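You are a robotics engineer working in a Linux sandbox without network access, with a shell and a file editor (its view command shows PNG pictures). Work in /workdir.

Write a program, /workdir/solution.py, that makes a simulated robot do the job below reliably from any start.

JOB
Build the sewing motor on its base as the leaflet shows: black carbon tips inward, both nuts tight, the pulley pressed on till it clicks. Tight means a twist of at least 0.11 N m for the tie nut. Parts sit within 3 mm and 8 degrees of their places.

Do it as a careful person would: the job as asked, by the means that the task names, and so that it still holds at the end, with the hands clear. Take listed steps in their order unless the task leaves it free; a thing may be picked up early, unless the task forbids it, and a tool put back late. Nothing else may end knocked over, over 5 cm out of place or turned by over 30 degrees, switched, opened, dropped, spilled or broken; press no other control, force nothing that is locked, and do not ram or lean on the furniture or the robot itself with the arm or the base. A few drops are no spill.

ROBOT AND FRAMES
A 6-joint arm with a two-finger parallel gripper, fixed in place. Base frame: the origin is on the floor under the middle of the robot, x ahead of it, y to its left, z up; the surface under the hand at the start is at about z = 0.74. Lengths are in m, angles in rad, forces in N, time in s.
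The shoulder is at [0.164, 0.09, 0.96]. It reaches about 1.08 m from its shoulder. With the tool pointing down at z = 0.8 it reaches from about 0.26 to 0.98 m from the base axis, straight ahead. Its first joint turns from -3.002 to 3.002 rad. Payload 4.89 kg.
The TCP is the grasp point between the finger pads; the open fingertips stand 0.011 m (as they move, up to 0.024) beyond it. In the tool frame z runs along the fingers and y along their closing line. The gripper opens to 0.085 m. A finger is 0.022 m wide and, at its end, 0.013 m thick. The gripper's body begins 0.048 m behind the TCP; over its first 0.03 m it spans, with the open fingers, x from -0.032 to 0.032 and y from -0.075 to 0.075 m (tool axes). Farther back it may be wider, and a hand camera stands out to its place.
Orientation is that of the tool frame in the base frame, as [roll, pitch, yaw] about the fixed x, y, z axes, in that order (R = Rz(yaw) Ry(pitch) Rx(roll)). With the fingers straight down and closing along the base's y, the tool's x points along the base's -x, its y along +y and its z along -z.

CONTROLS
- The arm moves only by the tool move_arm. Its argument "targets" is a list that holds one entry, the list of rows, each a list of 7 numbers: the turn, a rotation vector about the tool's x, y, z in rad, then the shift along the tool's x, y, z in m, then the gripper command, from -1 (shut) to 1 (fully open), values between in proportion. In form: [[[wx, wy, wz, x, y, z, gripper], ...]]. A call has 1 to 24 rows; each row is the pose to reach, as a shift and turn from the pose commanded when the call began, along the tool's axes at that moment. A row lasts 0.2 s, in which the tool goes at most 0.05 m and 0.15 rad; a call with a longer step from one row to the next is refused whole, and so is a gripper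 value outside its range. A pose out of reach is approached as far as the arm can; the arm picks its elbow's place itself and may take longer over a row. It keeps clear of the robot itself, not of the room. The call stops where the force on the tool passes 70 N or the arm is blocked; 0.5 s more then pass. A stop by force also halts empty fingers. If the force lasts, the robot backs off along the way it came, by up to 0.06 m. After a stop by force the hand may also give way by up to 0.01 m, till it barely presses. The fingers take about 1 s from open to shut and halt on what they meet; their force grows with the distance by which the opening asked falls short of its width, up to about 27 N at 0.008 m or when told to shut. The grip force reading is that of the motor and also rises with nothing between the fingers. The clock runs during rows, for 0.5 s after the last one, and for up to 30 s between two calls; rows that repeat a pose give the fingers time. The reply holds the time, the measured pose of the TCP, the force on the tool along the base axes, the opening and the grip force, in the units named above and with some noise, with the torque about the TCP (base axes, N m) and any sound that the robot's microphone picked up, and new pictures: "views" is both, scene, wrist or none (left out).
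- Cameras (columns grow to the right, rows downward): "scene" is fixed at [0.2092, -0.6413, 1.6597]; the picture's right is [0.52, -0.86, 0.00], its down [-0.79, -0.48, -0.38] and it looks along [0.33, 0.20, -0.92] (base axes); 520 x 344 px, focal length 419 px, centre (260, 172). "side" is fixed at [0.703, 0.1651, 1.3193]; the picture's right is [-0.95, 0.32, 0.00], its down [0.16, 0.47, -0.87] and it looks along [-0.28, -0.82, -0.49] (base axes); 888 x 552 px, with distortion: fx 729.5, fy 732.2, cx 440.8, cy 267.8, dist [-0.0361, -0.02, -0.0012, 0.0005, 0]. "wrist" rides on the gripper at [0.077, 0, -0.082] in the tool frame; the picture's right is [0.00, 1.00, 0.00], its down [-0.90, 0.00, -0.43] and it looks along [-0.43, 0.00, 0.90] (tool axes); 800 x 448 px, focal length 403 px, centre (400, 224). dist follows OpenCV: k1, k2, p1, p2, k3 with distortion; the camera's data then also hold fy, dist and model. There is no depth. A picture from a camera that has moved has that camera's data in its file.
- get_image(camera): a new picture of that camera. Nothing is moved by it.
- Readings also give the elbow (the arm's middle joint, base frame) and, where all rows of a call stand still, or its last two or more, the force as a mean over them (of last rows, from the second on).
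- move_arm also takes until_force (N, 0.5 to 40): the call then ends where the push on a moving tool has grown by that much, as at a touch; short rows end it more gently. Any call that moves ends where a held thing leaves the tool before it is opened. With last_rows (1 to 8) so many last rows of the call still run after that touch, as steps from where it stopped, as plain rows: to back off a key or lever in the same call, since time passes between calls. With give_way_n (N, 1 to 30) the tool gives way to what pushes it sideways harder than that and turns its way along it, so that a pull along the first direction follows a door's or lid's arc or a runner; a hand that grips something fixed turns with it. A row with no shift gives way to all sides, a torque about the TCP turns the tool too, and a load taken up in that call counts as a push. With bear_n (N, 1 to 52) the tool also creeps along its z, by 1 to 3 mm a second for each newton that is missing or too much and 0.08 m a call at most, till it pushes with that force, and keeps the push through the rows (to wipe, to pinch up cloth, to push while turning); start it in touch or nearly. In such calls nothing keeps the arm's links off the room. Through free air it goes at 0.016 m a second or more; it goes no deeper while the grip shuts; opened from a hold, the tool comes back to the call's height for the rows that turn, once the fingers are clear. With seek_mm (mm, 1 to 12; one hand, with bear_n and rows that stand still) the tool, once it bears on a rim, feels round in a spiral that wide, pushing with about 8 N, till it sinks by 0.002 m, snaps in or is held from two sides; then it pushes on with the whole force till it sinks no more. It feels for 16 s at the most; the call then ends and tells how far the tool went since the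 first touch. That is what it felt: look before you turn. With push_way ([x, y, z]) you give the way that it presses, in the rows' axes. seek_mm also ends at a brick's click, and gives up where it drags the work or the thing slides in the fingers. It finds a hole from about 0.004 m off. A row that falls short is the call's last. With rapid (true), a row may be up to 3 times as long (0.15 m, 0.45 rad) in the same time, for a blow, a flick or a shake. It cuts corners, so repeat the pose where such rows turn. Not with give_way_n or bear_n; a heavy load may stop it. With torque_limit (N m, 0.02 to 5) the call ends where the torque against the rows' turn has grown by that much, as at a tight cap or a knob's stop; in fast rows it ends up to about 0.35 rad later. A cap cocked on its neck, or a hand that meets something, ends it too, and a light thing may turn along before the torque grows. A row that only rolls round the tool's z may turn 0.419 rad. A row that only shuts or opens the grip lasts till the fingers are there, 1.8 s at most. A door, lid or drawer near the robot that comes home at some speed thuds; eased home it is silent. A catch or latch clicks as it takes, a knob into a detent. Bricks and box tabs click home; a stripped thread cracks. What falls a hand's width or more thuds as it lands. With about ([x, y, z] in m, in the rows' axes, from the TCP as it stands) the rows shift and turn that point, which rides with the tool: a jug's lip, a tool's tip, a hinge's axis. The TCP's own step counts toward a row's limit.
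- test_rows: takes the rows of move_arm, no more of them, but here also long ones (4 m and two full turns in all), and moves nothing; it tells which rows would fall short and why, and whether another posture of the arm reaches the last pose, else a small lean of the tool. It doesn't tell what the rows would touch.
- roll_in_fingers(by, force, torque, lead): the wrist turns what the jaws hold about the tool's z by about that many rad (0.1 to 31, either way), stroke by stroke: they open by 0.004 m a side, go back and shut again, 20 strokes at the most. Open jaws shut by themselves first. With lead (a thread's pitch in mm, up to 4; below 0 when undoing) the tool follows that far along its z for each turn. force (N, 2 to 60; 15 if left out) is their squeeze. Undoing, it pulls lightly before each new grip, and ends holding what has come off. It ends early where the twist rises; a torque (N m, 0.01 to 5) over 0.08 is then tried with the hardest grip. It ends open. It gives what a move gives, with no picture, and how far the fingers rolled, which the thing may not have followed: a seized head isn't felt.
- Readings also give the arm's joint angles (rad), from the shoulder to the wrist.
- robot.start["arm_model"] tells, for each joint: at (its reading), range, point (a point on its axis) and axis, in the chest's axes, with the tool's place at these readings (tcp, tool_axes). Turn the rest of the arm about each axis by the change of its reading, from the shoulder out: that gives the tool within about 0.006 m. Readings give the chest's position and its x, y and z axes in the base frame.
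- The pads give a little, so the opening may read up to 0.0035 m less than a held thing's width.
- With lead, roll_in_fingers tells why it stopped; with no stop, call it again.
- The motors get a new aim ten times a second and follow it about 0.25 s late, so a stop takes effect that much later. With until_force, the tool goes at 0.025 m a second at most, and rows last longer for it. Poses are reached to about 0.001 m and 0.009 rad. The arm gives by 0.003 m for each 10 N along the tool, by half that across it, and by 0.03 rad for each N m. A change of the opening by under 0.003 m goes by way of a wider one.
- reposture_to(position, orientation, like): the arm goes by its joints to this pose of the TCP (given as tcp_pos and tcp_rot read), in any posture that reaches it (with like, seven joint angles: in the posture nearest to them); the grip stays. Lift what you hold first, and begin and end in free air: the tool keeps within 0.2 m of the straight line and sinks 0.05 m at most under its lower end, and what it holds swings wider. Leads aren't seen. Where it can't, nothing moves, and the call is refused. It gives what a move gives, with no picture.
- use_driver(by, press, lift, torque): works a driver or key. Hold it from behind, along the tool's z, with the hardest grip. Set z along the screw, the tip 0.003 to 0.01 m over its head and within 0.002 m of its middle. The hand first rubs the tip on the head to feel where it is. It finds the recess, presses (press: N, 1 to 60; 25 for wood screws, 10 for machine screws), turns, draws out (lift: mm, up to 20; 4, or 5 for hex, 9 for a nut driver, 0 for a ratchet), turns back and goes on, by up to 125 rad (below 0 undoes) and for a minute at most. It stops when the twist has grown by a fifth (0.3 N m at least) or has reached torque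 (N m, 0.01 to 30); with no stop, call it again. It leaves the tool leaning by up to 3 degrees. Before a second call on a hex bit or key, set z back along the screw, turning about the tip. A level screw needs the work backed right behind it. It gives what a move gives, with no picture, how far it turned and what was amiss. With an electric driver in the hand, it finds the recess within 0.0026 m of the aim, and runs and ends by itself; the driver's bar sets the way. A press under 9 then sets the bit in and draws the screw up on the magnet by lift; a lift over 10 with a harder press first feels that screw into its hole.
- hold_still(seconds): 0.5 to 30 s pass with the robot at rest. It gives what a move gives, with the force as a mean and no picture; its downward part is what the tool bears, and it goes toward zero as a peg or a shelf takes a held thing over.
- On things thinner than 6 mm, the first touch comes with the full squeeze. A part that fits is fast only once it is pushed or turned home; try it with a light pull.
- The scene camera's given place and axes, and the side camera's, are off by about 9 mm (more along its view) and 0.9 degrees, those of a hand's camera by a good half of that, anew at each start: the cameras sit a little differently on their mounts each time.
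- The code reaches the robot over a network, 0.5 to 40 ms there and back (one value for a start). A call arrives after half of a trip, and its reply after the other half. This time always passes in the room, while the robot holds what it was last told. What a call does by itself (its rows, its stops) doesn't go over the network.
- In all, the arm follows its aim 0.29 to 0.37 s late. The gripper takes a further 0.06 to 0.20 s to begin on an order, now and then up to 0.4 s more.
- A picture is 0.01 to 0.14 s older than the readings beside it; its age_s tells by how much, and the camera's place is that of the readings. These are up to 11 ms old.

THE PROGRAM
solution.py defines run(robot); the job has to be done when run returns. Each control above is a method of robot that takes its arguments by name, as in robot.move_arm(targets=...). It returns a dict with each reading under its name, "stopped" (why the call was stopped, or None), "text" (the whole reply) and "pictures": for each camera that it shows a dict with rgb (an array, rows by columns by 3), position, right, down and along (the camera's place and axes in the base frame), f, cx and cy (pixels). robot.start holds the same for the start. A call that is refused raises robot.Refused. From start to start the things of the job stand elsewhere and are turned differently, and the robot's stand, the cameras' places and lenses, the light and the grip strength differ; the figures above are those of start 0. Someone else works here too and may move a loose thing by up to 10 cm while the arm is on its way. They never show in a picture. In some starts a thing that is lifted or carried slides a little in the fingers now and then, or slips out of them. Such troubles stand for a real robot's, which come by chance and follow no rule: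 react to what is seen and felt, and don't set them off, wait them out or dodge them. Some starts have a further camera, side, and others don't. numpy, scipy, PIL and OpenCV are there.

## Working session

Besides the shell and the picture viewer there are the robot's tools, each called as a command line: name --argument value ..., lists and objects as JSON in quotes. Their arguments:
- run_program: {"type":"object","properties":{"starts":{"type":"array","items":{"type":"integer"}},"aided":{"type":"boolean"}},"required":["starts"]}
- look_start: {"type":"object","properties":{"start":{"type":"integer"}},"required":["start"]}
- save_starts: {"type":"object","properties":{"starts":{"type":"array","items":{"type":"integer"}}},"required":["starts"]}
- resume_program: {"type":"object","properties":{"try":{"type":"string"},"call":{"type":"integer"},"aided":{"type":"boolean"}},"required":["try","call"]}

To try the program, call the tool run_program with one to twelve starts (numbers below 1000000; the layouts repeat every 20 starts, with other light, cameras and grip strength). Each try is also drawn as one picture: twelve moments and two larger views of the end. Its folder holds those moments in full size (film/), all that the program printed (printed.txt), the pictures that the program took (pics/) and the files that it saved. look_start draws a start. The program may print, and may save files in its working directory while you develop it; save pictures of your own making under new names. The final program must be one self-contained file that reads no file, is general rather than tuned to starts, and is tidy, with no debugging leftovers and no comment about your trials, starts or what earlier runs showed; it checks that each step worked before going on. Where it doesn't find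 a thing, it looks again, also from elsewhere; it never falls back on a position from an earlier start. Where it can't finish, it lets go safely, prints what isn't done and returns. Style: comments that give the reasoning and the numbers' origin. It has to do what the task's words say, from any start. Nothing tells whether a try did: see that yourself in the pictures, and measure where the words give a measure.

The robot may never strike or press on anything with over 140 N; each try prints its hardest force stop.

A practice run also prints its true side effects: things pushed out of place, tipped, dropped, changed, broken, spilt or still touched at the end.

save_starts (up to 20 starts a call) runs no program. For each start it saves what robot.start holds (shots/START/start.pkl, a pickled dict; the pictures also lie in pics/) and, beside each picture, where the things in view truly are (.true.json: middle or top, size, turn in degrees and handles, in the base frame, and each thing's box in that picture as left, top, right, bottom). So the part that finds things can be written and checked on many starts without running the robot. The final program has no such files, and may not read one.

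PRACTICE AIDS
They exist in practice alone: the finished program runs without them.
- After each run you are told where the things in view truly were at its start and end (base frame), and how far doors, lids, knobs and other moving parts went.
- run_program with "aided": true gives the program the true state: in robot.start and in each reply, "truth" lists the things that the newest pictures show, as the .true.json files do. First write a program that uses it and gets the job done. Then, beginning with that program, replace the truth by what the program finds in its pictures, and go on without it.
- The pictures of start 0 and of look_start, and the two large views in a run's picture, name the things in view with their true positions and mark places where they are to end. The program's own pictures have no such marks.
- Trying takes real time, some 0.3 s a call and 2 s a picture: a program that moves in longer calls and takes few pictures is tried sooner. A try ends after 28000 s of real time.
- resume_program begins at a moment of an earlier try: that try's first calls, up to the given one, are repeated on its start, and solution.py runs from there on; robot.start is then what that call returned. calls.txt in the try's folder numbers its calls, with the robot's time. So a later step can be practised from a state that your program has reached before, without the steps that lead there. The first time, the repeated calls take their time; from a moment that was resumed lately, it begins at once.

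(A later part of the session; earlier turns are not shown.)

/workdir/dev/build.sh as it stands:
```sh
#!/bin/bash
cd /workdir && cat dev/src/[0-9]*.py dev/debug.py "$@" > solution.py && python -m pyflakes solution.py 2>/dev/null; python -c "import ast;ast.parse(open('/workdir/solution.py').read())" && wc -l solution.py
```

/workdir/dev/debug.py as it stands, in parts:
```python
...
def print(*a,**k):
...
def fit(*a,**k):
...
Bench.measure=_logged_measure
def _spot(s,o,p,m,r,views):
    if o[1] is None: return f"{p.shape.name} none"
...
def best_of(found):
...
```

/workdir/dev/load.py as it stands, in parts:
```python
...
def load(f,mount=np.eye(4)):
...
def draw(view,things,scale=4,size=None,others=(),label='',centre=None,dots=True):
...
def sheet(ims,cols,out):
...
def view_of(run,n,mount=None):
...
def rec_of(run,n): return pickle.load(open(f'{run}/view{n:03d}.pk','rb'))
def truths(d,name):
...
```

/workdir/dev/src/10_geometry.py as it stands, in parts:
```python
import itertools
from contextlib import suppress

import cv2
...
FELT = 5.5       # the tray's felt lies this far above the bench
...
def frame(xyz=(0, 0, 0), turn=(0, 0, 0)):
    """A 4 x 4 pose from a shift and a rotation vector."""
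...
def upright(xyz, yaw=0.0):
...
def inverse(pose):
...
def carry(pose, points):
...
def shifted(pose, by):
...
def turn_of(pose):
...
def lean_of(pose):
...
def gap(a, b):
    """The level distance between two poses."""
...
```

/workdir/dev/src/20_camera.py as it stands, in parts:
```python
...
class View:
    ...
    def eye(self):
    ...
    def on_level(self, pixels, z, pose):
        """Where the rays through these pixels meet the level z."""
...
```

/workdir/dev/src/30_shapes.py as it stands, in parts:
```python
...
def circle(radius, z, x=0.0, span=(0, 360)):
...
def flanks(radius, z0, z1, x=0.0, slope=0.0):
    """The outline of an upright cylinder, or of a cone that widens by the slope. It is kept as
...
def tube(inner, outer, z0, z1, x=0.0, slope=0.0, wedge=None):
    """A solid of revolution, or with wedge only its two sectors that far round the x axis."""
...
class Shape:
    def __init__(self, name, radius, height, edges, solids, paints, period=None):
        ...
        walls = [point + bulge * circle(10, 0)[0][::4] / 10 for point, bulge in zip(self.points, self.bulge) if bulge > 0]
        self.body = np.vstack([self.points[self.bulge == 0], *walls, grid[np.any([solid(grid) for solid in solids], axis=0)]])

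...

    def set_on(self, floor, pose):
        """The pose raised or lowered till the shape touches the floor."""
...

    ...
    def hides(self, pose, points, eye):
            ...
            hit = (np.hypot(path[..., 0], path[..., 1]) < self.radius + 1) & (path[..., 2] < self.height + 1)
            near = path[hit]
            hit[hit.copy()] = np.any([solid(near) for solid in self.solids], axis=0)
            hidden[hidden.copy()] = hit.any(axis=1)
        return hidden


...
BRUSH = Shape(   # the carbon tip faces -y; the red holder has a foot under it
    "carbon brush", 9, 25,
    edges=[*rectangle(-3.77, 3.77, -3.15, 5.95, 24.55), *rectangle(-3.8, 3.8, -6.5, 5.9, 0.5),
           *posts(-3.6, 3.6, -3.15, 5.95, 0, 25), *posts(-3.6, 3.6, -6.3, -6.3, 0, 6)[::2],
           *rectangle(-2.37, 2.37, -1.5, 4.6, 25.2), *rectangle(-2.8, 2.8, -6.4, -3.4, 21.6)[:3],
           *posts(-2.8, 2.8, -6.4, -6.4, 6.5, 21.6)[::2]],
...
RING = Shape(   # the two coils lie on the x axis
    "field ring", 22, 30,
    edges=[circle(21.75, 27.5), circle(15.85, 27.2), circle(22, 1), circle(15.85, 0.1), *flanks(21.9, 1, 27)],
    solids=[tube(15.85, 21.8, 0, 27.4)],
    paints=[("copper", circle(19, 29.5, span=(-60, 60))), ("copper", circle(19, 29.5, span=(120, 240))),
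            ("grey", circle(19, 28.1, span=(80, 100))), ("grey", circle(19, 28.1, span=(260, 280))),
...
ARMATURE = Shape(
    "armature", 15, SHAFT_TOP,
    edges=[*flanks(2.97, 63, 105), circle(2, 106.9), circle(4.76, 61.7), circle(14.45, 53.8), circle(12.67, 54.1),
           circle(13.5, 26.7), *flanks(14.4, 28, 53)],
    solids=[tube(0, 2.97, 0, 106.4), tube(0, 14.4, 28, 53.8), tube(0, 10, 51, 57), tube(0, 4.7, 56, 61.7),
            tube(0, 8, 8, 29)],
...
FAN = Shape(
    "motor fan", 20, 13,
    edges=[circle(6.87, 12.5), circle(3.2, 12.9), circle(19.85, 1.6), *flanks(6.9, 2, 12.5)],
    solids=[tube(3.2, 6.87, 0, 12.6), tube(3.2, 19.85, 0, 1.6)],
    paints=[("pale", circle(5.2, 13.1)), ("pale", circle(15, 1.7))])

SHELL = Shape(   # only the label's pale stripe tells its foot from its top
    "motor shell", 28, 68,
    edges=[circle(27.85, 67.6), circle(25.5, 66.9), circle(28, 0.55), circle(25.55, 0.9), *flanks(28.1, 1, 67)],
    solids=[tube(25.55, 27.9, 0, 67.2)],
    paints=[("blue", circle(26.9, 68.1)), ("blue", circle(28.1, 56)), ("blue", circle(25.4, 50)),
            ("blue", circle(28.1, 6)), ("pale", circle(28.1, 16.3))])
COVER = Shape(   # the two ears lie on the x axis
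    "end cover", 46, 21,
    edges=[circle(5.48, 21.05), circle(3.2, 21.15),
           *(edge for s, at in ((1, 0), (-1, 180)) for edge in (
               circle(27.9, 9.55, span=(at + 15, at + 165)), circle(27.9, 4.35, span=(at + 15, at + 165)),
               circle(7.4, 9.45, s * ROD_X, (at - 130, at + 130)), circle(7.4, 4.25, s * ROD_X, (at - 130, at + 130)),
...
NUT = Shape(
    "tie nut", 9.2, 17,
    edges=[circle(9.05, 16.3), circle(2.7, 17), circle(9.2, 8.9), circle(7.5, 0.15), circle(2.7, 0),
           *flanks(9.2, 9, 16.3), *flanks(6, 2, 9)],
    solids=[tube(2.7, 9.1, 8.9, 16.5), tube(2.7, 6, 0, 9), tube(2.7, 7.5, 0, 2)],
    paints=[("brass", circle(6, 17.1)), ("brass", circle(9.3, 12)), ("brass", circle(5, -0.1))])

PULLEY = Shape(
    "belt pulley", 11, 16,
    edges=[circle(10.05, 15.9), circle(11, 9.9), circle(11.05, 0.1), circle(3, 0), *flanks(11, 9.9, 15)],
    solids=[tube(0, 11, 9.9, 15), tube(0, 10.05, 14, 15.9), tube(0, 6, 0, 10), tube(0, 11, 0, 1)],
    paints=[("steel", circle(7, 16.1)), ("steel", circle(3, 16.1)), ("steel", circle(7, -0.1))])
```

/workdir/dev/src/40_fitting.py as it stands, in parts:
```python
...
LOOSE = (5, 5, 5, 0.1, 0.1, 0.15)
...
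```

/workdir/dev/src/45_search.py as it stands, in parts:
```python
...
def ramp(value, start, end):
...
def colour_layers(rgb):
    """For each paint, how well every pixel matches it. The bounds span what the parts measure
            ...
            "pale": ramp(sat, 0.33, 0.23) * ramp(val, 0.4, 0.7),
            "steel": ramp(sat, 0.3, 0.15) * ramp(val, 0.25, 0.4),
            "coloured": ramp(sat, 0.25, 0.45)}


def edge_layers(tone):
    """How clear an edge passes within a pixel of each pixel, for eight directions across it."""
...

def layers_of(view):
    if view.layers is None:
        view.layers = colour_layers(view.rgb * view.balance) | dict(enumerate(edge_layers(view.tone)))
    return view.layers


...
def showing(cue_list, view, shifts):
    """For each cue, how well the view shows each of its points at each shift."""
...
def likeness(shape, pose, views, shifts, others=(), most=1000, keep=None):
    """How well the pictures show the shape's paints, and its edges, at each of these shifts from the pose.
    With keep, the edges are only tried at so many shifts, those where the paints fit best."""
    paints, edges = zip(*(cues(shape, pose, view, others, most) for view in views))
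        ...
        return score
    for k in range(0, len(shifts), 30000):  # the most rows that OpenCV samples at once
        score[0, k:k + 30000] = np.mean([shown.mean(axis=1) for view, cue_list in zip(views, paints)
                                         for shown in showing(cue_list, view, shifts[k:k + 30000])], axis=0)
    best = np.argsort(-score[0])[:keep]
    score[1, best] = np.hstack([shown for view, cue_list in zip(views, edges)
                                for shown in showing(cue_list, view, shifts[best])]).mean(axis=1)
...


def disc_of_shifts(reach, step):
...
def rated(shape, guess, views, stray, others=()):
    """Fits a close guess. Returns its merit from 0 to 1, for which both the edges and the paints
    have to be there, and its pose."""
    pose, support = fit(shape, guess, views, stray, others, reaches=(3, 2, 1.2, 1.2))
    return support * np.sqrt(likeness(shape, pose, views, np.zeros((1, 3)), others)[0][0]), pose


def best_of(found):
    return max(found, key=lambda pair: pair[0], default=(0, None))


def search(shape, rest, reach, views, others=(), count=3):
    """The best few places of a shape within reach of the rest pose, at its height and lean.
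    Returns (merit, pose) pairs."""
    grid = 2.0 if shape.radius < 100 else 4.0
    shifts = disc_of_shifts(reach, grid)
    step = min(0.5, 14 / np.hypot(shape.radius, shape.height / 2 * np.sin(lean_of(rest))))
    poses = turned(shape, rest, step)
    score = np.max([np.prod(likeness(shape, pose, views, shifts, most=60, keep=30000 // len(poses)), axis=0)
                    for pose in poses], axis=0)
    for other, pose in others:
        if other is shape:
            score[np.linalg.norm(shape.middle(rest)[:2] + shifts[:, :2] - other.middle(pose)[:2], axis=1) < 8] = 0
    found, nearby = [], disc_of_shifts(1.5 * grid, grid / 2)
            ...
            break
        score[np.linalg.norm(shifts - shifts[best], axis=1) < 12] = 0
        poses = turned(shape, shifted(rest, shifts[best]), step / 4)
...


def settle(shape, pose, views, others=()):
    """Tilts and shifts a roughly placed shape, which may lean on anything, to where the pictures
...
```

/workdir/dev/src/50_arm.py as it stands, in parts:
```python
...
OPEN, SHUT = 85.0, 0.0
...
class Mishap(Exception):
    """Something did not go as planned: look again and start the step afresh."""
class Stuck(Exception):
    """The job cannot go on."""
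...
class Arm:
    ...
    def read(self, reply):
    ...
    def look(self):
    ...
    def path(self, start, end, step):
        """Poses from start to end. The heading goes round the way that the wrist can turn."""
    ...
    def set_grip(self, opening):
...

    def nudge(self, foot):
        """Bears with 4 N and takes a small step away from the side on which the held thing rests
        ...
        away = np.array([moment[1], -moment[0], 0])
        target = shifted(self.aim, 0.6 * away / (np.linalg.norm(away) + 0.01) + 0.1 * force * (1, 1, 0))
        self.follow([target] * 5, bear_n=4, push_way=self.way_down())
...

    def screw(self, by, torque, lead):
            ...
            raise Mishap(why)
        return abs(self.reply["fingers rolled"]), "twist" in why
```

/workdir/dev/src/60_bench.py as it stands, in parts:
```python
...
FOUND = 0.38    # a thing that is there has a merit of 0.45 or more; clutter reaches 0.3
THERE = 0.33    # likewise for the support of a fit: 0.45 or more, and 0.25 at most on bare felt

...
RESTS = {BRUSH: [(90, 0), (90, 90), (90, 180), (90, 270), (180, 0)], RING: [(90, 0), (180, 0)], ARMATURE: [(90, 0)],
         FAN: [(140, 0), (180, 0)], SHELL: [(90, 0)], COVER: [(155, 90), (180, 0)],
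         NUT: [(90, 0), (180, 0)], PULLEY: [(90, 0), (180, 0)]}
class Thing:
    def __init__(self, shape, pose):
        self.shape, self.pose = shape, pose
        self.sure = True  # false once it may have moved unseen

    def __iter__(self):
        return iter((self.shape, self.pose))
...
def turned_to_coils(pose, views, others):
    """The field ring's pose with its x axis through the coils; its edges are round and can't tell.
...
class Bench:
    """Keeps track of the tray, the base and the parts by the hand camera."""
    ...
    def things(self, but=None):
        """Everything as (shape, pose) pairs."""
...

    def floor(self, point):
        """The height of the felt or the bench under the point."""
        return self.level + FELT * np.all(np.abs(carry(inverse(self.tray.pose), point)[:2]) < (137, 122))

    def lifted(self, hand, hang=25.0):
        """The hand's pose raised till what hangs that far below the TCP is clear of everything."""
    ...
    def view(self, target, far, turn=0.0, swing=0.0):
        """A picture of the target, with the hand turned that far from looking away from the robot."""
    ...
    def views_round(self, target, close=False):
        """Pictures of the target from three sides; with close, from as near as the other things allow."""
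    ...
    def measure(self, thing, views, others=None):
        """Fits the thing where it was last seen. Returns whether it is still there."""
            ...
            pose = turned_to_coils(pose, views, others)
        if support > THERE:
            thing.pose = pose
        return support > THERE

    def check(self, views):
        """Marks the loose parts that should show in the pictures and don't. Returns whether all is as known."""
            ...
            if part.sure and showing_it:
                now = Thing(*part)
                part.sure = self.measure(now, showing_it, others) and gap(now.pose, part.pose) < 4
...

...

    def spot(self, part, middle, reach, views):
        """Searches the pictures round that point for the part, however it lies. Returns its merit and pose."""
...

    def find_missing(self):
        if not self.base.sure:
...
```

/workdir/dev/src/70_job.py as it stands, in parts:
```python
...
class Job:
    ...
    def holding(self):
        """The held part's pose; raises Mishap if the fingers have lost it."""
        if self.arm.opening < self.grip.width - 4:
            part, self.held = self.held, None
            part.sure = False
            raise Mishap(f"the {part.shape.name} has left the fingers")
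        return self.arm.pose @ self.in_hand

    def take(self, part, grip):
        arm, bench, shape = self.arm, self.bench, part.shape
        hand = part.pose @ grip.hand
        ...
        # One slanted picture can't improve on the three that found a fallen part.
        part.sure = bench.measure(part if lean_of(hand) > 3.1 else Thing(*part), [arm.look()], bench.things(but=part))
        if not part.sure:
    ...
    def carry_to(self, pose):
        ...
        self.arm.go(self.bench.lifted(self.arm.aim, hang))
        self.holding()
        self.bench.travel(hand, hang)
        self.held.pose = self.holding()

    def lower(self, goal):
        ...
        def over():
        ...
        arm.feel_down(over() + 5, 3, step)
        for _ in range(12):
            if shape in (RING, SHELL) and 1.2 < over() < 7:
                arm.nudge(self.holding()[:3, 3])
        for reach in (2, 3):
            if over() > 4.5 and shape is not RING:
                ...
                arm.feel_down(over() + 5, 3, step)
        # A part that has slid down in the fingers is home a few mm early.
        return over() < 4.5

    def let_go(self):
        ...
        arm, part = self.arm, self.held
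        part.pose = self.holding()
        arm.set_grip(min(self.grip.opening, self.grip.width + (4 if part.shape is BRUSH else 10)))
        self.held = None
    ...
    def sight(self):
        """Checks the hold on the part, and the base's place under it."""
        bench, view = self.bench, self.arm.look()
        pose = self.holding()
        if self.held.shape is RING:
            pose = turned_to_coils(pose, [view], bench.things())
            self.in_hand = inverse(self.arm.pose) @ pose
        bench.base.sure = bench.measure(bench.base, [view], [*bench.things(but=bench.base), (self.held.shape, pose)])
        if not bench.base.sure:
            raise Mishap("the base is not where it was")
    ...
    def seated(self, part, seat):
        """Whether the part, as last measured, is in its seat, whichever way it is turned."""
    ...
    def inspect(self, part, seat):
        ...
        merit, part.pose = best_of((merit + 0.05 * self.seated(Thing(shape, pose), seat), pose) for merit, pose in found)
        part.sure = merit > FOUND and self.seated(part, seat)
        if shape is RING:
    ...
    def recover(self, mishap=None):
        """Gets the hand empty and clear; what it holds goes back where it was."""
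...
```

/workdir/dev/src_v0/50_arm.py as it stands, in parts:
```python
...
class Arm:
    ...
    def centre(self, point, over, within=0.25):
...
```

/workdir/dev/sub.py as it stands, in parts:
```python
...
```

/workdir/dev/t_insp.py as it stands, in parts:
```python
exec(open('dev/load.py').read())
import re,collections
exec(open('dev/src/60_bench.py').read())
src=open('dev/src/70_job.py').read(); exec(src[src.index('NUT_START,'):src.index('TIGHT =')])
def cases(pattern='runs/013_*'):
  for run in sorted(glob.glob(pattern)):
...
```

View /workdir/v/a.png

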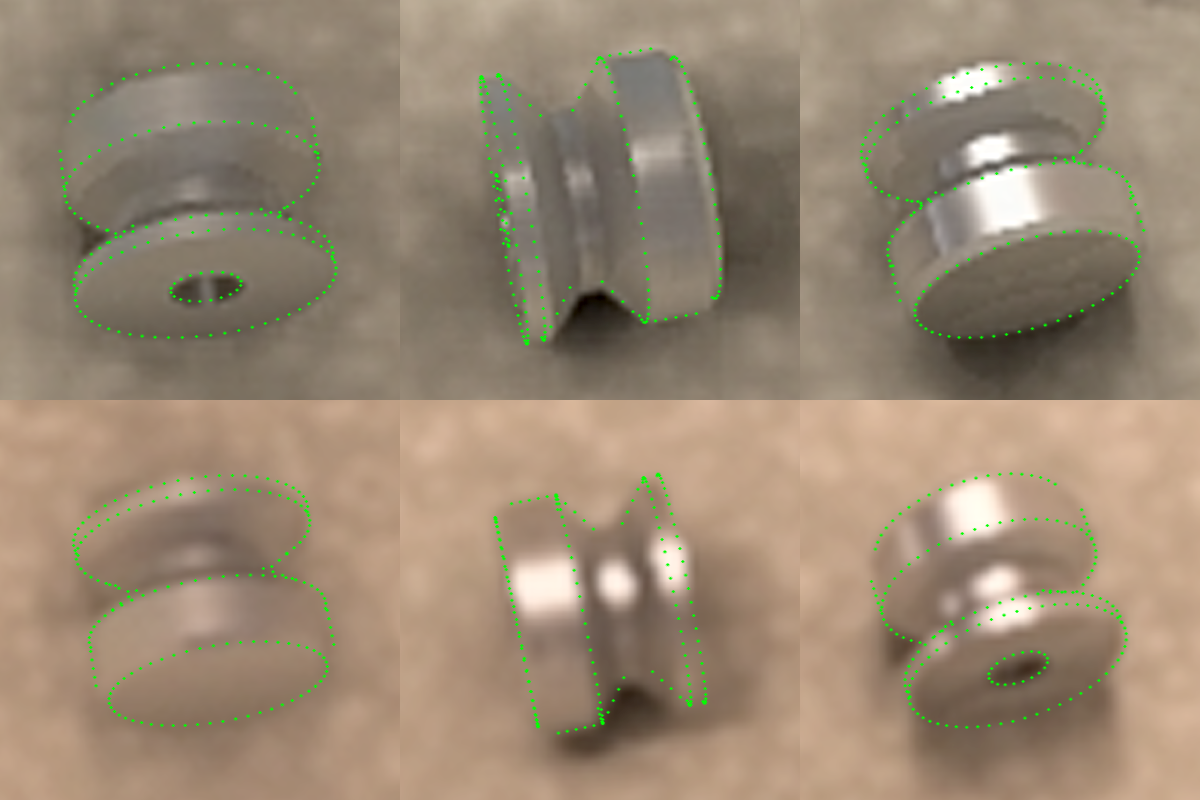

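```bash
cd /workdir/dev && cp -r src src_v2 && cat > /tmp/e.py <<'EOF'
exec(open('/workdir/dev/sub.py').read())
s=open('src/30_shapes.py').read(); i=s.index('PULLEY = Shape(')
s=s[:i]+'''PULLEY = Shape(   # a thin flange with the bore, the belt's groove, and a thick, closed top
    "belt pulley", 11, 16,
    edges=[circle(10.05, 15.9), circle(11, 9.9), circle(11, 2), circle(11.05, 0.1), circle(3, 0),
           *flanks(11, 9.9, 15), *flanks(11, 2, 5, slope=-4 / 3), *flanks(7, 7, 10, slope=4 / 3)],
    solids=[tube(0, 11, 9.9, 15), tube(0, 10.05, 14, 15.9), tube(0, 7, 0, 10), tube(0, 11, 0, 2),
            tube(0, 11, 1.5, 5, slope=-8 / 7), tube(0, 7, 7, 10.5, slope=8 / 7)],
    paints=[("steel", circle(7, 16.1)), ("steel", circle(11.1, 12.5)), ("steel", circle(7, -0.1))])


'''
open('src/30_shapes.py','w').write(s)
sub('src/30_shapes.py','''paints=[("pale", circle(5.2, 13.1)), ("pale", circle(15, 1.7))])''','''paints=[("steel", circle(5.2, 13.1)), ("steel", circle(15, 1.7)), ("steel", circle(15, -0.1))])''')
sub('src/30_shapes.py','''    def set_on(self, floor, pose):''','''    def contains(self, points):
        return np.any([solid(points) for solid in self.solids], axis=0)

    def set_on(self, floor, pose):''')
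sub('src/30_shapes.py','grid[np.any([solid(grid) for solid in solids], axis=0)]','grid[self.contains(grid)]')
sub('src/30_shapes.py','''            near = path[hit]
            hit[hit.copy()] = np.any([solid(near) for solid in self.solids], axis=0)
''','''            hit[hit.copy()] = self.contains(path[hit])
''')
sub('src/45_search.py','"steel": ramp(sat, 0.3, 0.15) * ramp(val, 0.25, 0.4),','"steel": ramp(sat, 0.34, 0.24) * ramp(val, 0.12, 0.24),')
sub('src/45_search.py','''def layers_of(view):
    if view.layers is None:
        view.layers = colour_layers(view.rgb * view.balance) | dict(enumerate(edge_layers(view.tone)))
''','''def stand_out(tone):
    """How much of each pixel's neighbourhood differs from the floor round it. The steel parts
    have nearly the colour of the felt and the bench, and only their shading gives them away."""
    floor = cv2.medianBlur((255 * tone).astype(np.uint8), 61) / np.float32(255)
    return cv2.GaussianBlur(ramp(np.linalg.norm(tone - floor, axis=2), 0.04, 0.12), (0, 0), 6)


def layers_of(view):
    if view.layers is None:
        view.layers = {**colour_layers(view.rgb * view.balance), **dict(enumerate(edge_layers(view.tone))),
                       "odd": stand_out(view.tone)}
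''')
sub('src/45_search.py','''    With keep, the edges are only tried at so many shifts, those where the paints fit best."""''',
'''    With keep, the edges are only tried at so many shifts, where the paints fit and something stands out."""''')
sub('src/45_search.py','''    for k in range(0, len(shifts), 30000):  # the most rows that OpenCV samples at once
        score[0, k:k + 30000] = np.mean([shown.mean(axis=1) for view, cue_list in zip(views, paints)
                                         for shown in showing(cue_list, view, shifts[k:k + 30000])], axis=0)
    best = np.argsort(-score[0])[:keep]
''','''    score[0] = np.mean([shown.mean(axis=1) for view, cue_list in zip(views, paints)
                        for shown in showing(cue_list, view, shifts)], axis=0)
    best = slice(None)
    if keep:
        odd = sum(showing([(shape.middle(pose)[None], layers_of(view)["odd"])], view, shifts)[0][:, 0] for view in views)
        best = np.argsort(-score[0] * (odd + 0.1))[:keep]
''')
sub('src/45_search.py','''    pose, support = fit(shape, guess, views, stray, others, reaches=(3, 2, 1.2, 1.2))
    return support * np.sqrt(likeness(shape, pose, views, np.zeros((1, 3)), others)[0][0]), pose
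''','''    pose, support = fit(shape, guess, views, stray, others, reaches=(3, 2, 1.2, 1.2))
    return support * np.sqrt(likeness(shape, pose, views, np.zeros((1, 3)), others)[0][0]), pose


def overlap(shape, pose, others):
    """The share of the shape that would lie inside the other things."""
    body = carry(pose, shape.body)
    return sum(other.contains(carry(inverse(place), body)).mean() for other, place in others)


def relief(spots, things):
    """The height of the highest thing at each spot, on a 3 mm grid; 0 where there is none."""
    points = np.vstack([carry(pose, shape.body) for shape, pose in things])
    corner = np.minimum(points.min(axis=0), spots.min(axis=0))[:2]
    cells, asked = (tuple(((p[:, :2] - corner) // 3).astype(int).T) for p in (points, spots))
    tops = np.zeros(np.hstack([cells, asked]).max(axis=1) + 1)
    np.maximum.at(tops, cells, points[:, 2])
    return cv2.morphologyEx(tops, cv2.MORPH_CLOSE, np.ones((3, 3)))[asked]
''')
sub('src/45_search.py','''def search(shape, rest, reach, views, others=(), count=3):
    """The best few places of a shape within reach of the rest pose, at its height and lean.
    Returns (merit, pose) pairs."""
    grid = 2.0 if shape.radius < 100 else 4.0
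    shifts = disc_of_shifts(reach, grid)
''','''def search(shape, rest, reach, views, others=(), count=3, rise=None):
    """The best few places of a shape within reach of the rest pose, at its lean. rise gives how
    much higher it would be with its middle at given spots. Returns (merit, pose) pairs."""
    grid = max(2.0, reach / 95)  # OpenCV samples at most 32767 rows at once
    shifts = disc_of_shifts(reach, grid)
    if rise:
        shifts[:, 2] = rise(shape.middle(rest) + shifts)
''')
sub('src/45_search.py','''< 8] = 0''','''< 1.5 * shape.radius] = 0''')
sub('src/45_search.py','''score[np.linalg.norm(shifts - shifts[best], axis=1) < 12] = 0''','''score[np.linalg.norm((shifts - shifts[best])[:, :2], axis=1) < 12] = 0''')

sub('src/60_bench.py','''        self.sure = True  # false once it may have moved unseen
''','''        self.sure = True  # false once it may have moved unseen
        self.least = THERE  # the support that shows it to be still there
''')
sub('src/60_bench.py','''    def floor(self, point):
        """The height of the felt or the bench under the point."""
        return self.level + FELT * np.all(np.abs(carry(inverse(self.tray.pose), point)[:2]) < (137, 122))
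''','''    def floor(self, points):
        """The height of the felt or the bench under the points."""
        return self.level + FELT * np.all(np.abs(carry(inverse(self.tray.pose), points)[..., :2]) < (137, 122), axis=-1)
''')
sub('src/60_bench.py','''        if support > THERE:
            thing.pose = pose
        return support > THERE
''','''        if support > thing.least:
            thing.pose = pose
        return support > thing.least
''')
sub('src/60_bench.py','now = Thing(*part)','now = copy(part)')
sub('src/70_job.py','else Thing(*part), [arm.look()]','else copy(part), [arm.look()]')
sub('src/10_geometry.py','from contextlib import suppress\n','import re\nfrom contextlib import suppress\nfrom copy import copy\n')
s=open('src/60_bench.py').read(); i=s.index('    def spot(self'); j=s.index('    def find_missing')
s=s[:i]+'''    def spot(self, part, guess, reach, views):
        """Searches the pictures round the guessed pose for the part, however it lies. Returns its merit and pose."""
        shape, others, middle = part.shape, self.things(but=part), part.shape.middle(guess)

        def top(spots):
            return np.maximum(self.floor(spots), relief(spots, others))

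        def free(found):
            # Two things can't be in one place: such a fit has caught on the other's edges.
            return [(merit, pose) for merit, pose in found if overlap(shape, pose, others) < 0.15]

        found = []
        for lean, roll in [(0, 0), *RESTS[shape]]:
            rest = frame(turn=(0, np.radians(lean), 0)) @ upright((0, 0, 0), np.radians(roll))
            rest = shape.set_on(0, shifted(rest, middle - shape.middle(rest)))
            # The armature is long enough to come to lie across other things, or it drops back into its holder.
            rises = [lambda spots, by=by: self.floor(spots) + by for by in (0, 9, 18)[:1 + 2 * bool(lean)]]
            for rise in rises if shape is ARMATURE else [top]:
                found += search(shape, rest, reach, views, others, 2 if reach > 20 else 1, rise)
        found.sort(key=lambda pair: -pair[0])
        merit, pose = best_of(free(found))
        if merit > 0.5 and lean_of(pose) < 0.01:
            return merit, pose
        # It may lean on something, or sit askew in the motor. Resting squarely is likelier,
        # and a free fit always gains a little.
        leaning = [settle(shape, start, views, others) for start in (guess, *(pose for _, pose in found[:3]))]
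        return best_of(free([*found, *((merit - 0.05, pose) for merit, pose in leaning)]))

    def places_to_search(self, part):
        """Where the part was last, and then the whole tray and the bench round it and the motor."""
        yield part.pose
        spots = carry(self.tray.pose, np.array([(x, y, FELT) for x in (0, -150, 150) for y in (-70, 70)]))
        for spot in sorted([*spots, self.base.pose[:3, 3]], key=lambda spot: np.linalg.norm(spot - part.middle)):
            yield upright(spot)

    def find(self, part):
        """Looks for a part that was dropped or moved, first widely, then from close by. If it shows
        clearly nowhere, the likeliest sight counts: the fingers will tell whether it is the part."""
        shape, sights = part.shape, []
        for place in self.places_to_search(part):
            views = self.views_round(np.minimum(shape.middle(place), (np.inf, np.inf, self.level + 30)))
            self.check(views)
            merit, pose = self.spot(part, place, 150, views)
            if merit > FAINT - 0.05 and all(gap(pose, known) > 5 for _, known in sights):
                views = self.views_round(shape.middle(pose), close=True)
                sights.append(self.spot(part, pose, 16, views))
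                if sights[-1][0] > FOUND:
                    break
                sights = [sight for sight in sights if sight[0] > FAINT]
        merit, pose = best_of(sights)
        if not merit:
            raise Stuck(f"the {shape.name} is not to be found")
        part.pose, part.sure, part.least = pose, True, min(THERE, 0.55 * merit)
        if shape is RING and lean_of(pose) < 0.5:
            part.pose = turned_to_coils(pose, self.views_round(part.middle), self.things(but=part))

'''+s[j:]
open('src/60_bench.py','w').write(s)
sub('src/60_bench.py','''THERE = 0.33 ''','''FAINT = 0.27    # a steel part on its side, in a blurred picture, has little more than this
THERE = 0.33 ''')

sub('src/70_job.py','''        """The held part's pose; raises Mishap if the fingers have lost it."""
        if self.arm.opening < self.grip.width - 4:
            part, self.held = self.held, None
            part.sure = False
            raise Mishap(f"the {part.shape.name} has left the fingers")
        return self.arm.pose @ self.in_hand
''','''        """The held part's pose; raises Mishap if the fingers have lost it."""
        part, pose = self.held, self.arm.pose @ self.in_hand
        if self.arm.opening < self.grip.width - 4:
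            # It fell somewhere on the way from where it was last felt.
            part.pose, self.held = shifted(pose, (part.pose[:3, 3] - pose[:3, 3]) / 2), None
            raise Mishap(f"the {part.shape.name} has left the fingers")
        part.pose = pose
        return pose
''')
sub('src/70_job.py','        self.held.pose = self.holding()\n','        self.holding()\n')
sub('src/70_job.py','''        part.pose = self.holding()
        arm.set_grip''','''        self.holding()
        arm.set_grip''')
sub('src/70_job.py','''        bench, view = self.bench, self.arm.look()
        pose = self.holding()
        if self.held.shape is RING:
            pose = turned_to_coils(pose, [view], bench.things())
            self.in_hand = inverse(self.arm.pose) @ pose
        bench.base.sure = bench.measure(bench.base, [view], [*bench.things(but=bench.base), (self.held.shape, pose)])
''','''        bench, shape, view = self.bench, self.held.shape, self.arm.look()
        pose = self.holding()
        # The part may have slid down in the fingers; one picture tells by how much to about 1 mm.
        fits = [rated(shape, shifted(pose, (0, 0, -slide)), [view], (0.5, 0.5, 2, 1e-5, 1e-5, 1e-5))
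                for slide in (0, 2.5, 5, 7.5, 10)]
        merit, slid = best_of(fits)
        slide = pose[2, 3] - slid[2, 3] - 0.8  # a part that hasn't slid measures that much
        if merit > 0.25 and slide > 2:
            pose = shifted(pose, (0, 0, -slide))
        if shape is RING:
            pose = turned_to_coils(pose, [view], bench.things())
        self.in_hand = inverse(self.arm.pose) @ pose
        bench.base.sure = bench.measure(bench.base, [view], [*bench.things(but=bench.base), (shape, pose)])
''')
sub('src/70_job.py','''        for _ in range(12):
            if shape in (RING, SHELL) and 1.2 < over() < 7:
                arm.nudge(self.holding()[:3, 3])
''','''        # A ring that has tipped rests on both sides and tells no way: later steps also try either way.
        for sway in (0, 0, 0, 0, 0, 1, -2, 0, 2.5, -3, 1.5, 0):
            if shape in (RING, SHELL) and 1.2 < over() < 7:
                arm.nudge(self.holding()[:3, 3], sway * goal[:3, 0])
''')
sub('src/70_job.py','        # A part that has slid down in the fingers is home a few mm early.\n','        # A slide in the fingers that was too small to see brings a part home a little early.\n')
sub('src/50_arm.py','def nudge(self, foot):','def nudge(self, foot, sway):')
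sub('src/50_arm.py','''target = shifted(self.aim, 0.6 * away / (np.linalg.norm(away) + 0.01) + 0.1 * force * (1, 1, 0))''','''target = shifted(self.aim, sway + 0.6 * away / (np.linalg.norm(away) + 0.01) + 0.1 * force * (1, 1, 0))''')
sub('src/50_arm.py','''        return abs(self.reply["fingers rolled"]), "twist" in why''','''        # Weak fingers slip a little short of the twist asked for, and the reply tells at what.
        slipped = re.search(r"about ([\\d.]+) N m", why)
        return abs(self.reply["fingers rolled"]), float(slipped[1]) > 0.8 * torque if slipped else "twist" in why''')
sub('src/70_job.py','part.sure = merit > FOUND and self.seated(part, seat)','part.sure = merit > FAINT and self.seated(part, seat)')
sub('debug.py','def _spot(s,o,p,m,r,views):','def _spot(s,o,p,m,r,views):')
EOF
python /tmp/e.py; cd ..; dev/build.sh; cat > dev/t_spot2.py <<'EOF'
exec(open('dev/t_spot.py').read().split("if __name__")[0])
def case(run,n,shape,reach=150,at=None):
    run='runs/'+run; b=bench_of(run,n); V=[view_of(run,k) for k in (n-1,n,n+1)]; mid=V[0].on_level(V[0].centre[None],752,V[0].pose)[0] if at is None else np.array(at,float)
    part=Thing(shape,upright(mid)); t=time.time(); m,p=b.spot(part,part.pose,reach,V)
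    T=[(np.round(1000*np.array(t['centre'])),t.get('tilt')) for t in truths(rec_of(run,n),shape.name)]
    print(run[5:],n,shape.name,'%.2f'%m,p is not None and (shape.middle(p).round(1),round(np.degrees(lean_of(p)))),T,'%.0fs'%(time.time()-t))
if __name__=='__main__':
    for n in (71,74,77,83,89,92,98): case('016_start11',n,PULLEY)
    case('015_start3',14,PULLEY,16,(338,-613,752))
    case('016_start3',85,NUT); case('016_start3',85,NUT,150,(440,-490,752)); case('016_start0',41,FAN); case('016_start0',44,FAN,16,(661,-449,752)); case('016_start3',14,BRUSH); case('016_start15',78,PULLEY)
EOF
python dev/t_spot2.py
```

```text
1630 solution.py
016_start11 71 belt pulley 0.41 (array([ 370.5, -639.1,  755. ]), 86) [(array([ 371., -639.,  757.]), 88)] 8s
016_start11 74 belt pulley 0.47 (array([ 370.4, -639.2,  755.4]), 86) [(array([ 371., -639.,  757.]), 88)] 7s
016_start11 77 belt pulley 0.47 (array([ 370.4, -639. ,  755.8]), 85) [(array([ 371., -639.,  757.]), 88)] 7s
016_start11 83 belt pulley 0.30 (array([ 628.1, -659.9,  737.6]), 67) [(array([ 371., -639.,  757.]), 88)] 7s
016_start11 89 belt pulley 0.20 (array([ 597.6, -388.1,  761.4]), 180) [(array([ 371., -639.,  757.]), 88)] 10s
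016_start11 92 belt pulley 0.30 (array([ 652.9, -663.8,  738.3]), 60) [(array([ 371., -639.,  757.]), 88)] 8s
016_start11 98 belt pulley 0.21 (array([ 597. , -388.1,  761.4]), 180) [(array([ 371., -639.,  757.]), 88)] 11s
015_start3 14 belt pulley 0.45 (array([ 338.5, -613.1,  756.3]), 90) [(array([ 338., -613.,  757.]), 90)] 7s
016_start3 85 tie nut 0.18 (array([ 456.7, -641.1,  776.2]), 180) [(array([ 497., -462.,  759.]), 0), (array([ 302., -575.,  754.]), 0)] 7s
016_start3 85 tie nut 0.70 (array([ 498. , -462.2,  758.2]), 0) [(array([ 497., -462.,  759.]), 0), (array([ 302., -575.,  754.]), 0)] 2s
016_start0 41 motor fan 0.38 (array([ 802.2, -469.4,  744.7]), 130) [(array([ 648., -435.,  829.]), 0)] 8s
016_start0 44 motor fan 0.27 (array([ 641.1, -450. ,  822.6]), 154) [(array([ 648., -435.,  829.]), 0)] 7s
016_start3 14 carbon brush 0.58 (array([ 479.1, -423.7,  750.2]), 120) [(array([ 446., -459.,  758.]), 0), (array([ 479., -424.,  751.]), 60)] 14s
016_start15 78 belt pulley 0.71 (array([ 412. , -719.2,  753.3]), 0) [(array([ 412., -719.,  754.]), 0)] 3s
```

```bash
cd /workdir; cat > /tmp/p.py <<'EOF'
exec(open('dev/t_spot2.py').read().split("if __name__")[0]) if 0 else None
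exec(open('dev/t_spot.py').read().split("if __name__")[0])
ims=[]
for run,n,shape,r,at in (('runs/016_start3',14,BRUSH,150,None),('runs/016_start0',41,FAN,150,None)):
    b=bench_of(run,n); V=[view_of(run,k) for k in (n-1,n,n+1)]; mid=V[0].on_level(V[0].centre[None],752,V[0].pose)[0]
    part=Thing(shape,upright(mid)); m,p=b.spot(part,part.pose,r,V); print(m,p[:3,:3])
    for k in range(3):
        M=frame(shape.middle(np.eye(4))); q=p@M@frame(turn=np.pi*np.eye(3)[k])@inverse(M); print(k,rated(shape,q,V,LOOSE)[0],settle(shape,q,V)[0])
    ims+=[draw(v,[(shape,p)],size=300) for v in V]
sheet(ims,3,'v/a.png')
EOF
python /tmp/p.py
```

```text
0.5789482032825877 [[-0.42 -0.82  0.38]
 [-0.33  0.53  0.78]
 [-0.85  0.2  -0.49]]
0 0.3191652493226515 0.35693062594663466
1 0.6382598867671165 0.6383381765412196
2 0.37319527407221886 0.3807148724039758
0.3772265065141094 [[ 0.73 -0.34 -0.6 ]
 [-0.02 -0.88  0.47]
 [-0.69 -0.33 -0.65]]
0 0.23190052366106642 0.43629451536618563
1 0.22900610037100963 0.4350978389270454
2 0.4104000513597912 0.41917698802712067
```

View /workdir/v/a.png

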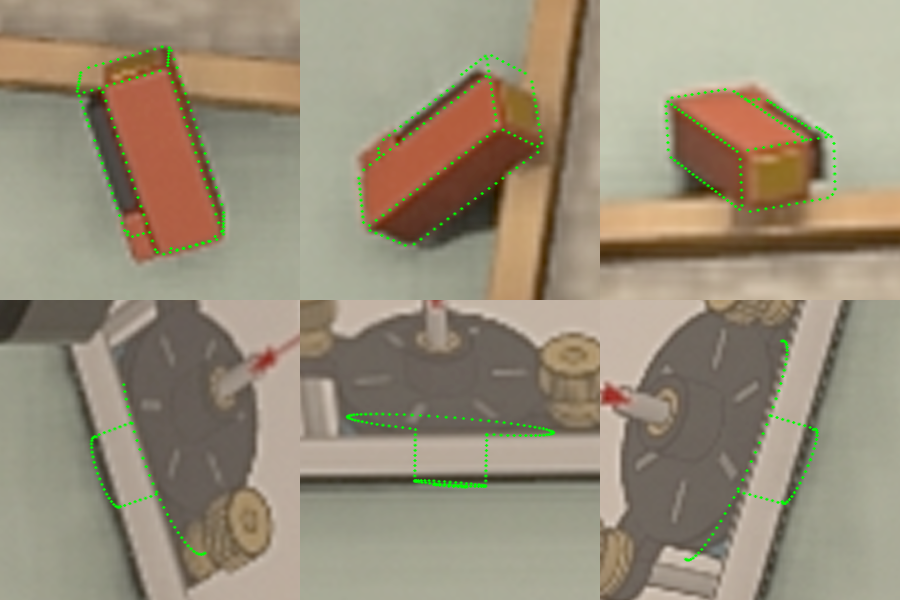

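```bash
cd /workdir/dev && cat > /tmp/e.py <<'EOF'
exec(open('/workdir/dev/sub.py').read())
sub('src/60_bench.py','''        def free(found):
            # Two things can't be in one place: such a fit has caught on the other's edges.
            return [(merit, pose) for merit, pose in found if overlap(shape, pose, others) < 0.15]

''','''        def likeliest(found):
            return best_of(pair for pair in found if self.possible(shape, pair[1], others))

''')
sub('src/60_bench.py','merit, pose = best_of(free(found))','merit, pose = likeliest(found)')
sub('src/60_bench.py','''        return best_of(free([*found, *((merit - 0.05, pose) for merit, pose in leaning)]))
''','''        # End for end or back to front, most parts look much alike.
        _, pose = best_of(leaning)
        half = frame((0, 0, shape.height / 2))
        leaning += [settle(shape, pose @ half @ frame(turn=turn) @ inverse(half), views, others) for turn in np.pi * np.eye(3)]
        return likeliest([*found, *((merit - 0.05, pose) for merit, pose in leaning)])
''')
sub('src/60_bench.py','''    def spot(self, part, guess''','''    def possible(self, shape, pose, others):
        """Whether a part can be there: not inside another thing, not sunk into the floor, and not
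        among the parts printed on the leaflet, which stands 50 mm behind the tray."""
        body = carry(pose, shape.body)
        inside = sum(other.contains(carry(inverse(place), body)).mean() for other, place in others)
        return (inside < 0.15 and np.max(self.floor(body) - body[:, 2]) < 3
                and carry(inverse(self.tray.pose), shape.middle(pose))[1] < 160)

    def spot(self, part, guess''')
s=open('src/45_search.py').read(); i=s.index('def overlap('); j=s.index('def relief('); open('src/45_search.py','w').write(s[:i]+s[j:])
EOF
python /tmp/e.py; cat > x6.py <<'EOF'

# practice: let parts fall on their way, as a slip would
import random
DROPS={}
_carry=Job.carry_to
def _carry_drop(self,pose):
    shape=self.held.shape; key=(shape.name,len(self.bench.built))
    if pose[2,3]>self.bench.level+130 and key not in DROPS and shape in WHICH:
        DROPS[key]=1; arm=self.arm
        hand=pose@inverse(self.in_hand); hang=max(hand[2,3]-carry(pose,shape.body)[:,2].min(),25)
        top=self.bench.lifted(arm.aim,hang); P=[*arm.path(arm.aim,top,45),top,*arm.path(top,hand,45),hand,hand,hand,hand]
        k=RNG.randint(1,max(2,len(P)-9)); steps=[inverse(arm.aim)@p for p in P[:24]]
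        rows=[[*turn_of(s).round(3).tolist(),*(s[:3,3]/1000).round(4).tolist(),-1 if i<k else min(1,2*(self.grip.width+12)/OPEN-1)] for i,s in enumerate(steps)]
        arm.read(arm.robot.move_arm(targets=[rows],views='none')); arm.aim=arm.pose; arm.set_grip(SHUT)
        print('DROP',shape.name,k,len(P)); self.holding()
    _carry(self,pose)
Job.carry_to=_carry_drop
_mount=Job.mount
def _skip_mount(self,shape,seat,entry):
    try: _mount(self,shape,seat,entry)
    except Stuck as e:
        print('GAVE UP',e); builtins.print('gave up',shape.name); self.recover()
        self.bench.loose.remove(next(p for p in self.bench.loose if p.shape is shape))
        if shape in (ARMATURE,COVER,SHELL): raise
        for p in self.bench.loose: p.sure=True
Job.mount=_skip_mount
Job.tighten_nuts=lambda s:None; Job.press_pulley=lambda s:None
WHICH=(BRUSH,RING,ARMATURE,FAN,SHELL,COVER,NUT,PULLEY); RNG=random.Random()
_find=Bench.find
def _true_find(self,part):
    try: _find(self,part)
    finally:
        T=[]
        for n in range(COUNT[0],COUNT[0]-3,-1):
            t=pickle.load(open(f'view{n:03d}.pk','rb'))['truth'] or []
            if isinstance(t,dict): t=t.get('things') or sum([v['things'] if isinstance(v,dict) else v for v in t.values()],[])
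            T+=[x for x in t if x['name']==part.shape.name]
        if T:
            t=min(T,key=lambda t:np.linalg.norm(1000*np.array(t['centre'])-part.middle)); print('   TRUE',part.shape.name,'err',(part.middle-1000*np.array(t['centre'])).round(1),'tilt',t.get('tilt'),'est',round(np.degrees(lean_of(part.pose))))
        else: print('   TRUE not in view')
Bench.find=_true_find
EOF
cd ..; python dev/t_spot2.py 2>&1 | cut -c1-110; dev/build.sh dev/x6.py
```

```text
016_start11 71 belt pulley 0.41 (array([ 370.5, -639.1,  755. ]), 86) [(array([ 371., -639.,  757.]), 88)] 11s
016_start11 74 belt pulley 0.47 (array([ 370.4, -639.2,  755.4]), 86) [(array([ 371., -639.,  757.]), 88)] 11s
016_start11 77 belt pulley 0.47 (array([ 370.4, -639. ,  755.8]), 85) [(array([ 371., -639.,  757.]), 88)] 11s
016_start11 83 belt pulley 0.20 (array([ 373.4, -636.1,  753. ]), 0) [(array([ 371., -639.,  757.]), 88)] 11s
016_start11 89 belt pulley 0.20 (array([ 597.6, -388.1,  761.4]), 180) [(array([ 371., -639.,  757.]), 88)] 15
016_start11 92 belt pulley 0.18 (array([ 619.7, -462.9,  761.4]), 180) [(array([ 371., -639.,  757.]), 88)] 12
016_start11 98 belt pulley 0.21 (array([ 597. , -388.1,  761.4]), 180) [(array([ 371., -639.,  757.]), 88)] 15
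015_start3 14 belt pulley 0.45 (array([ 338.5, -613.1,  756.3]), 90) [(array([ 338., -613.,  757.]), 90)] 10s
016_start3 85 tie nut 0.18 (array([ 456.7, -641.1,  776.2]), 180) [(array([ 497., -462.,  759.]), 0), (array([
016_start3 85 tie nut 0.70 (array([ 498. , -462.2,  758.2]), 0) [(array([ 497., -462.,  759.]), 0), (array([ 3
016_start0 41 motor fan 0.55 (array([ 647.2, -435.2,  829.1]), 0) [(array([ 648., -435.,  829.]), 0)] 12s
016_start0 44 motor fan 0.27 (array([ 641.1, -450. ,  822.6]), 154) [(array([ 648., -435.,  829.]), 0)] 12s
016_start3 14 carbon brush 0.59 (array([ 479.1, -423.8,  750.2]), 60) [(array([ 446., -459.,  758.]), 0), (arr
016_start15 78 belt pulley 0.71 (array([ 412. , -719.2,  753.3]), 0) [(array([ 412., -719.,  754.]), 0)] 3s
1676 solution.py
```

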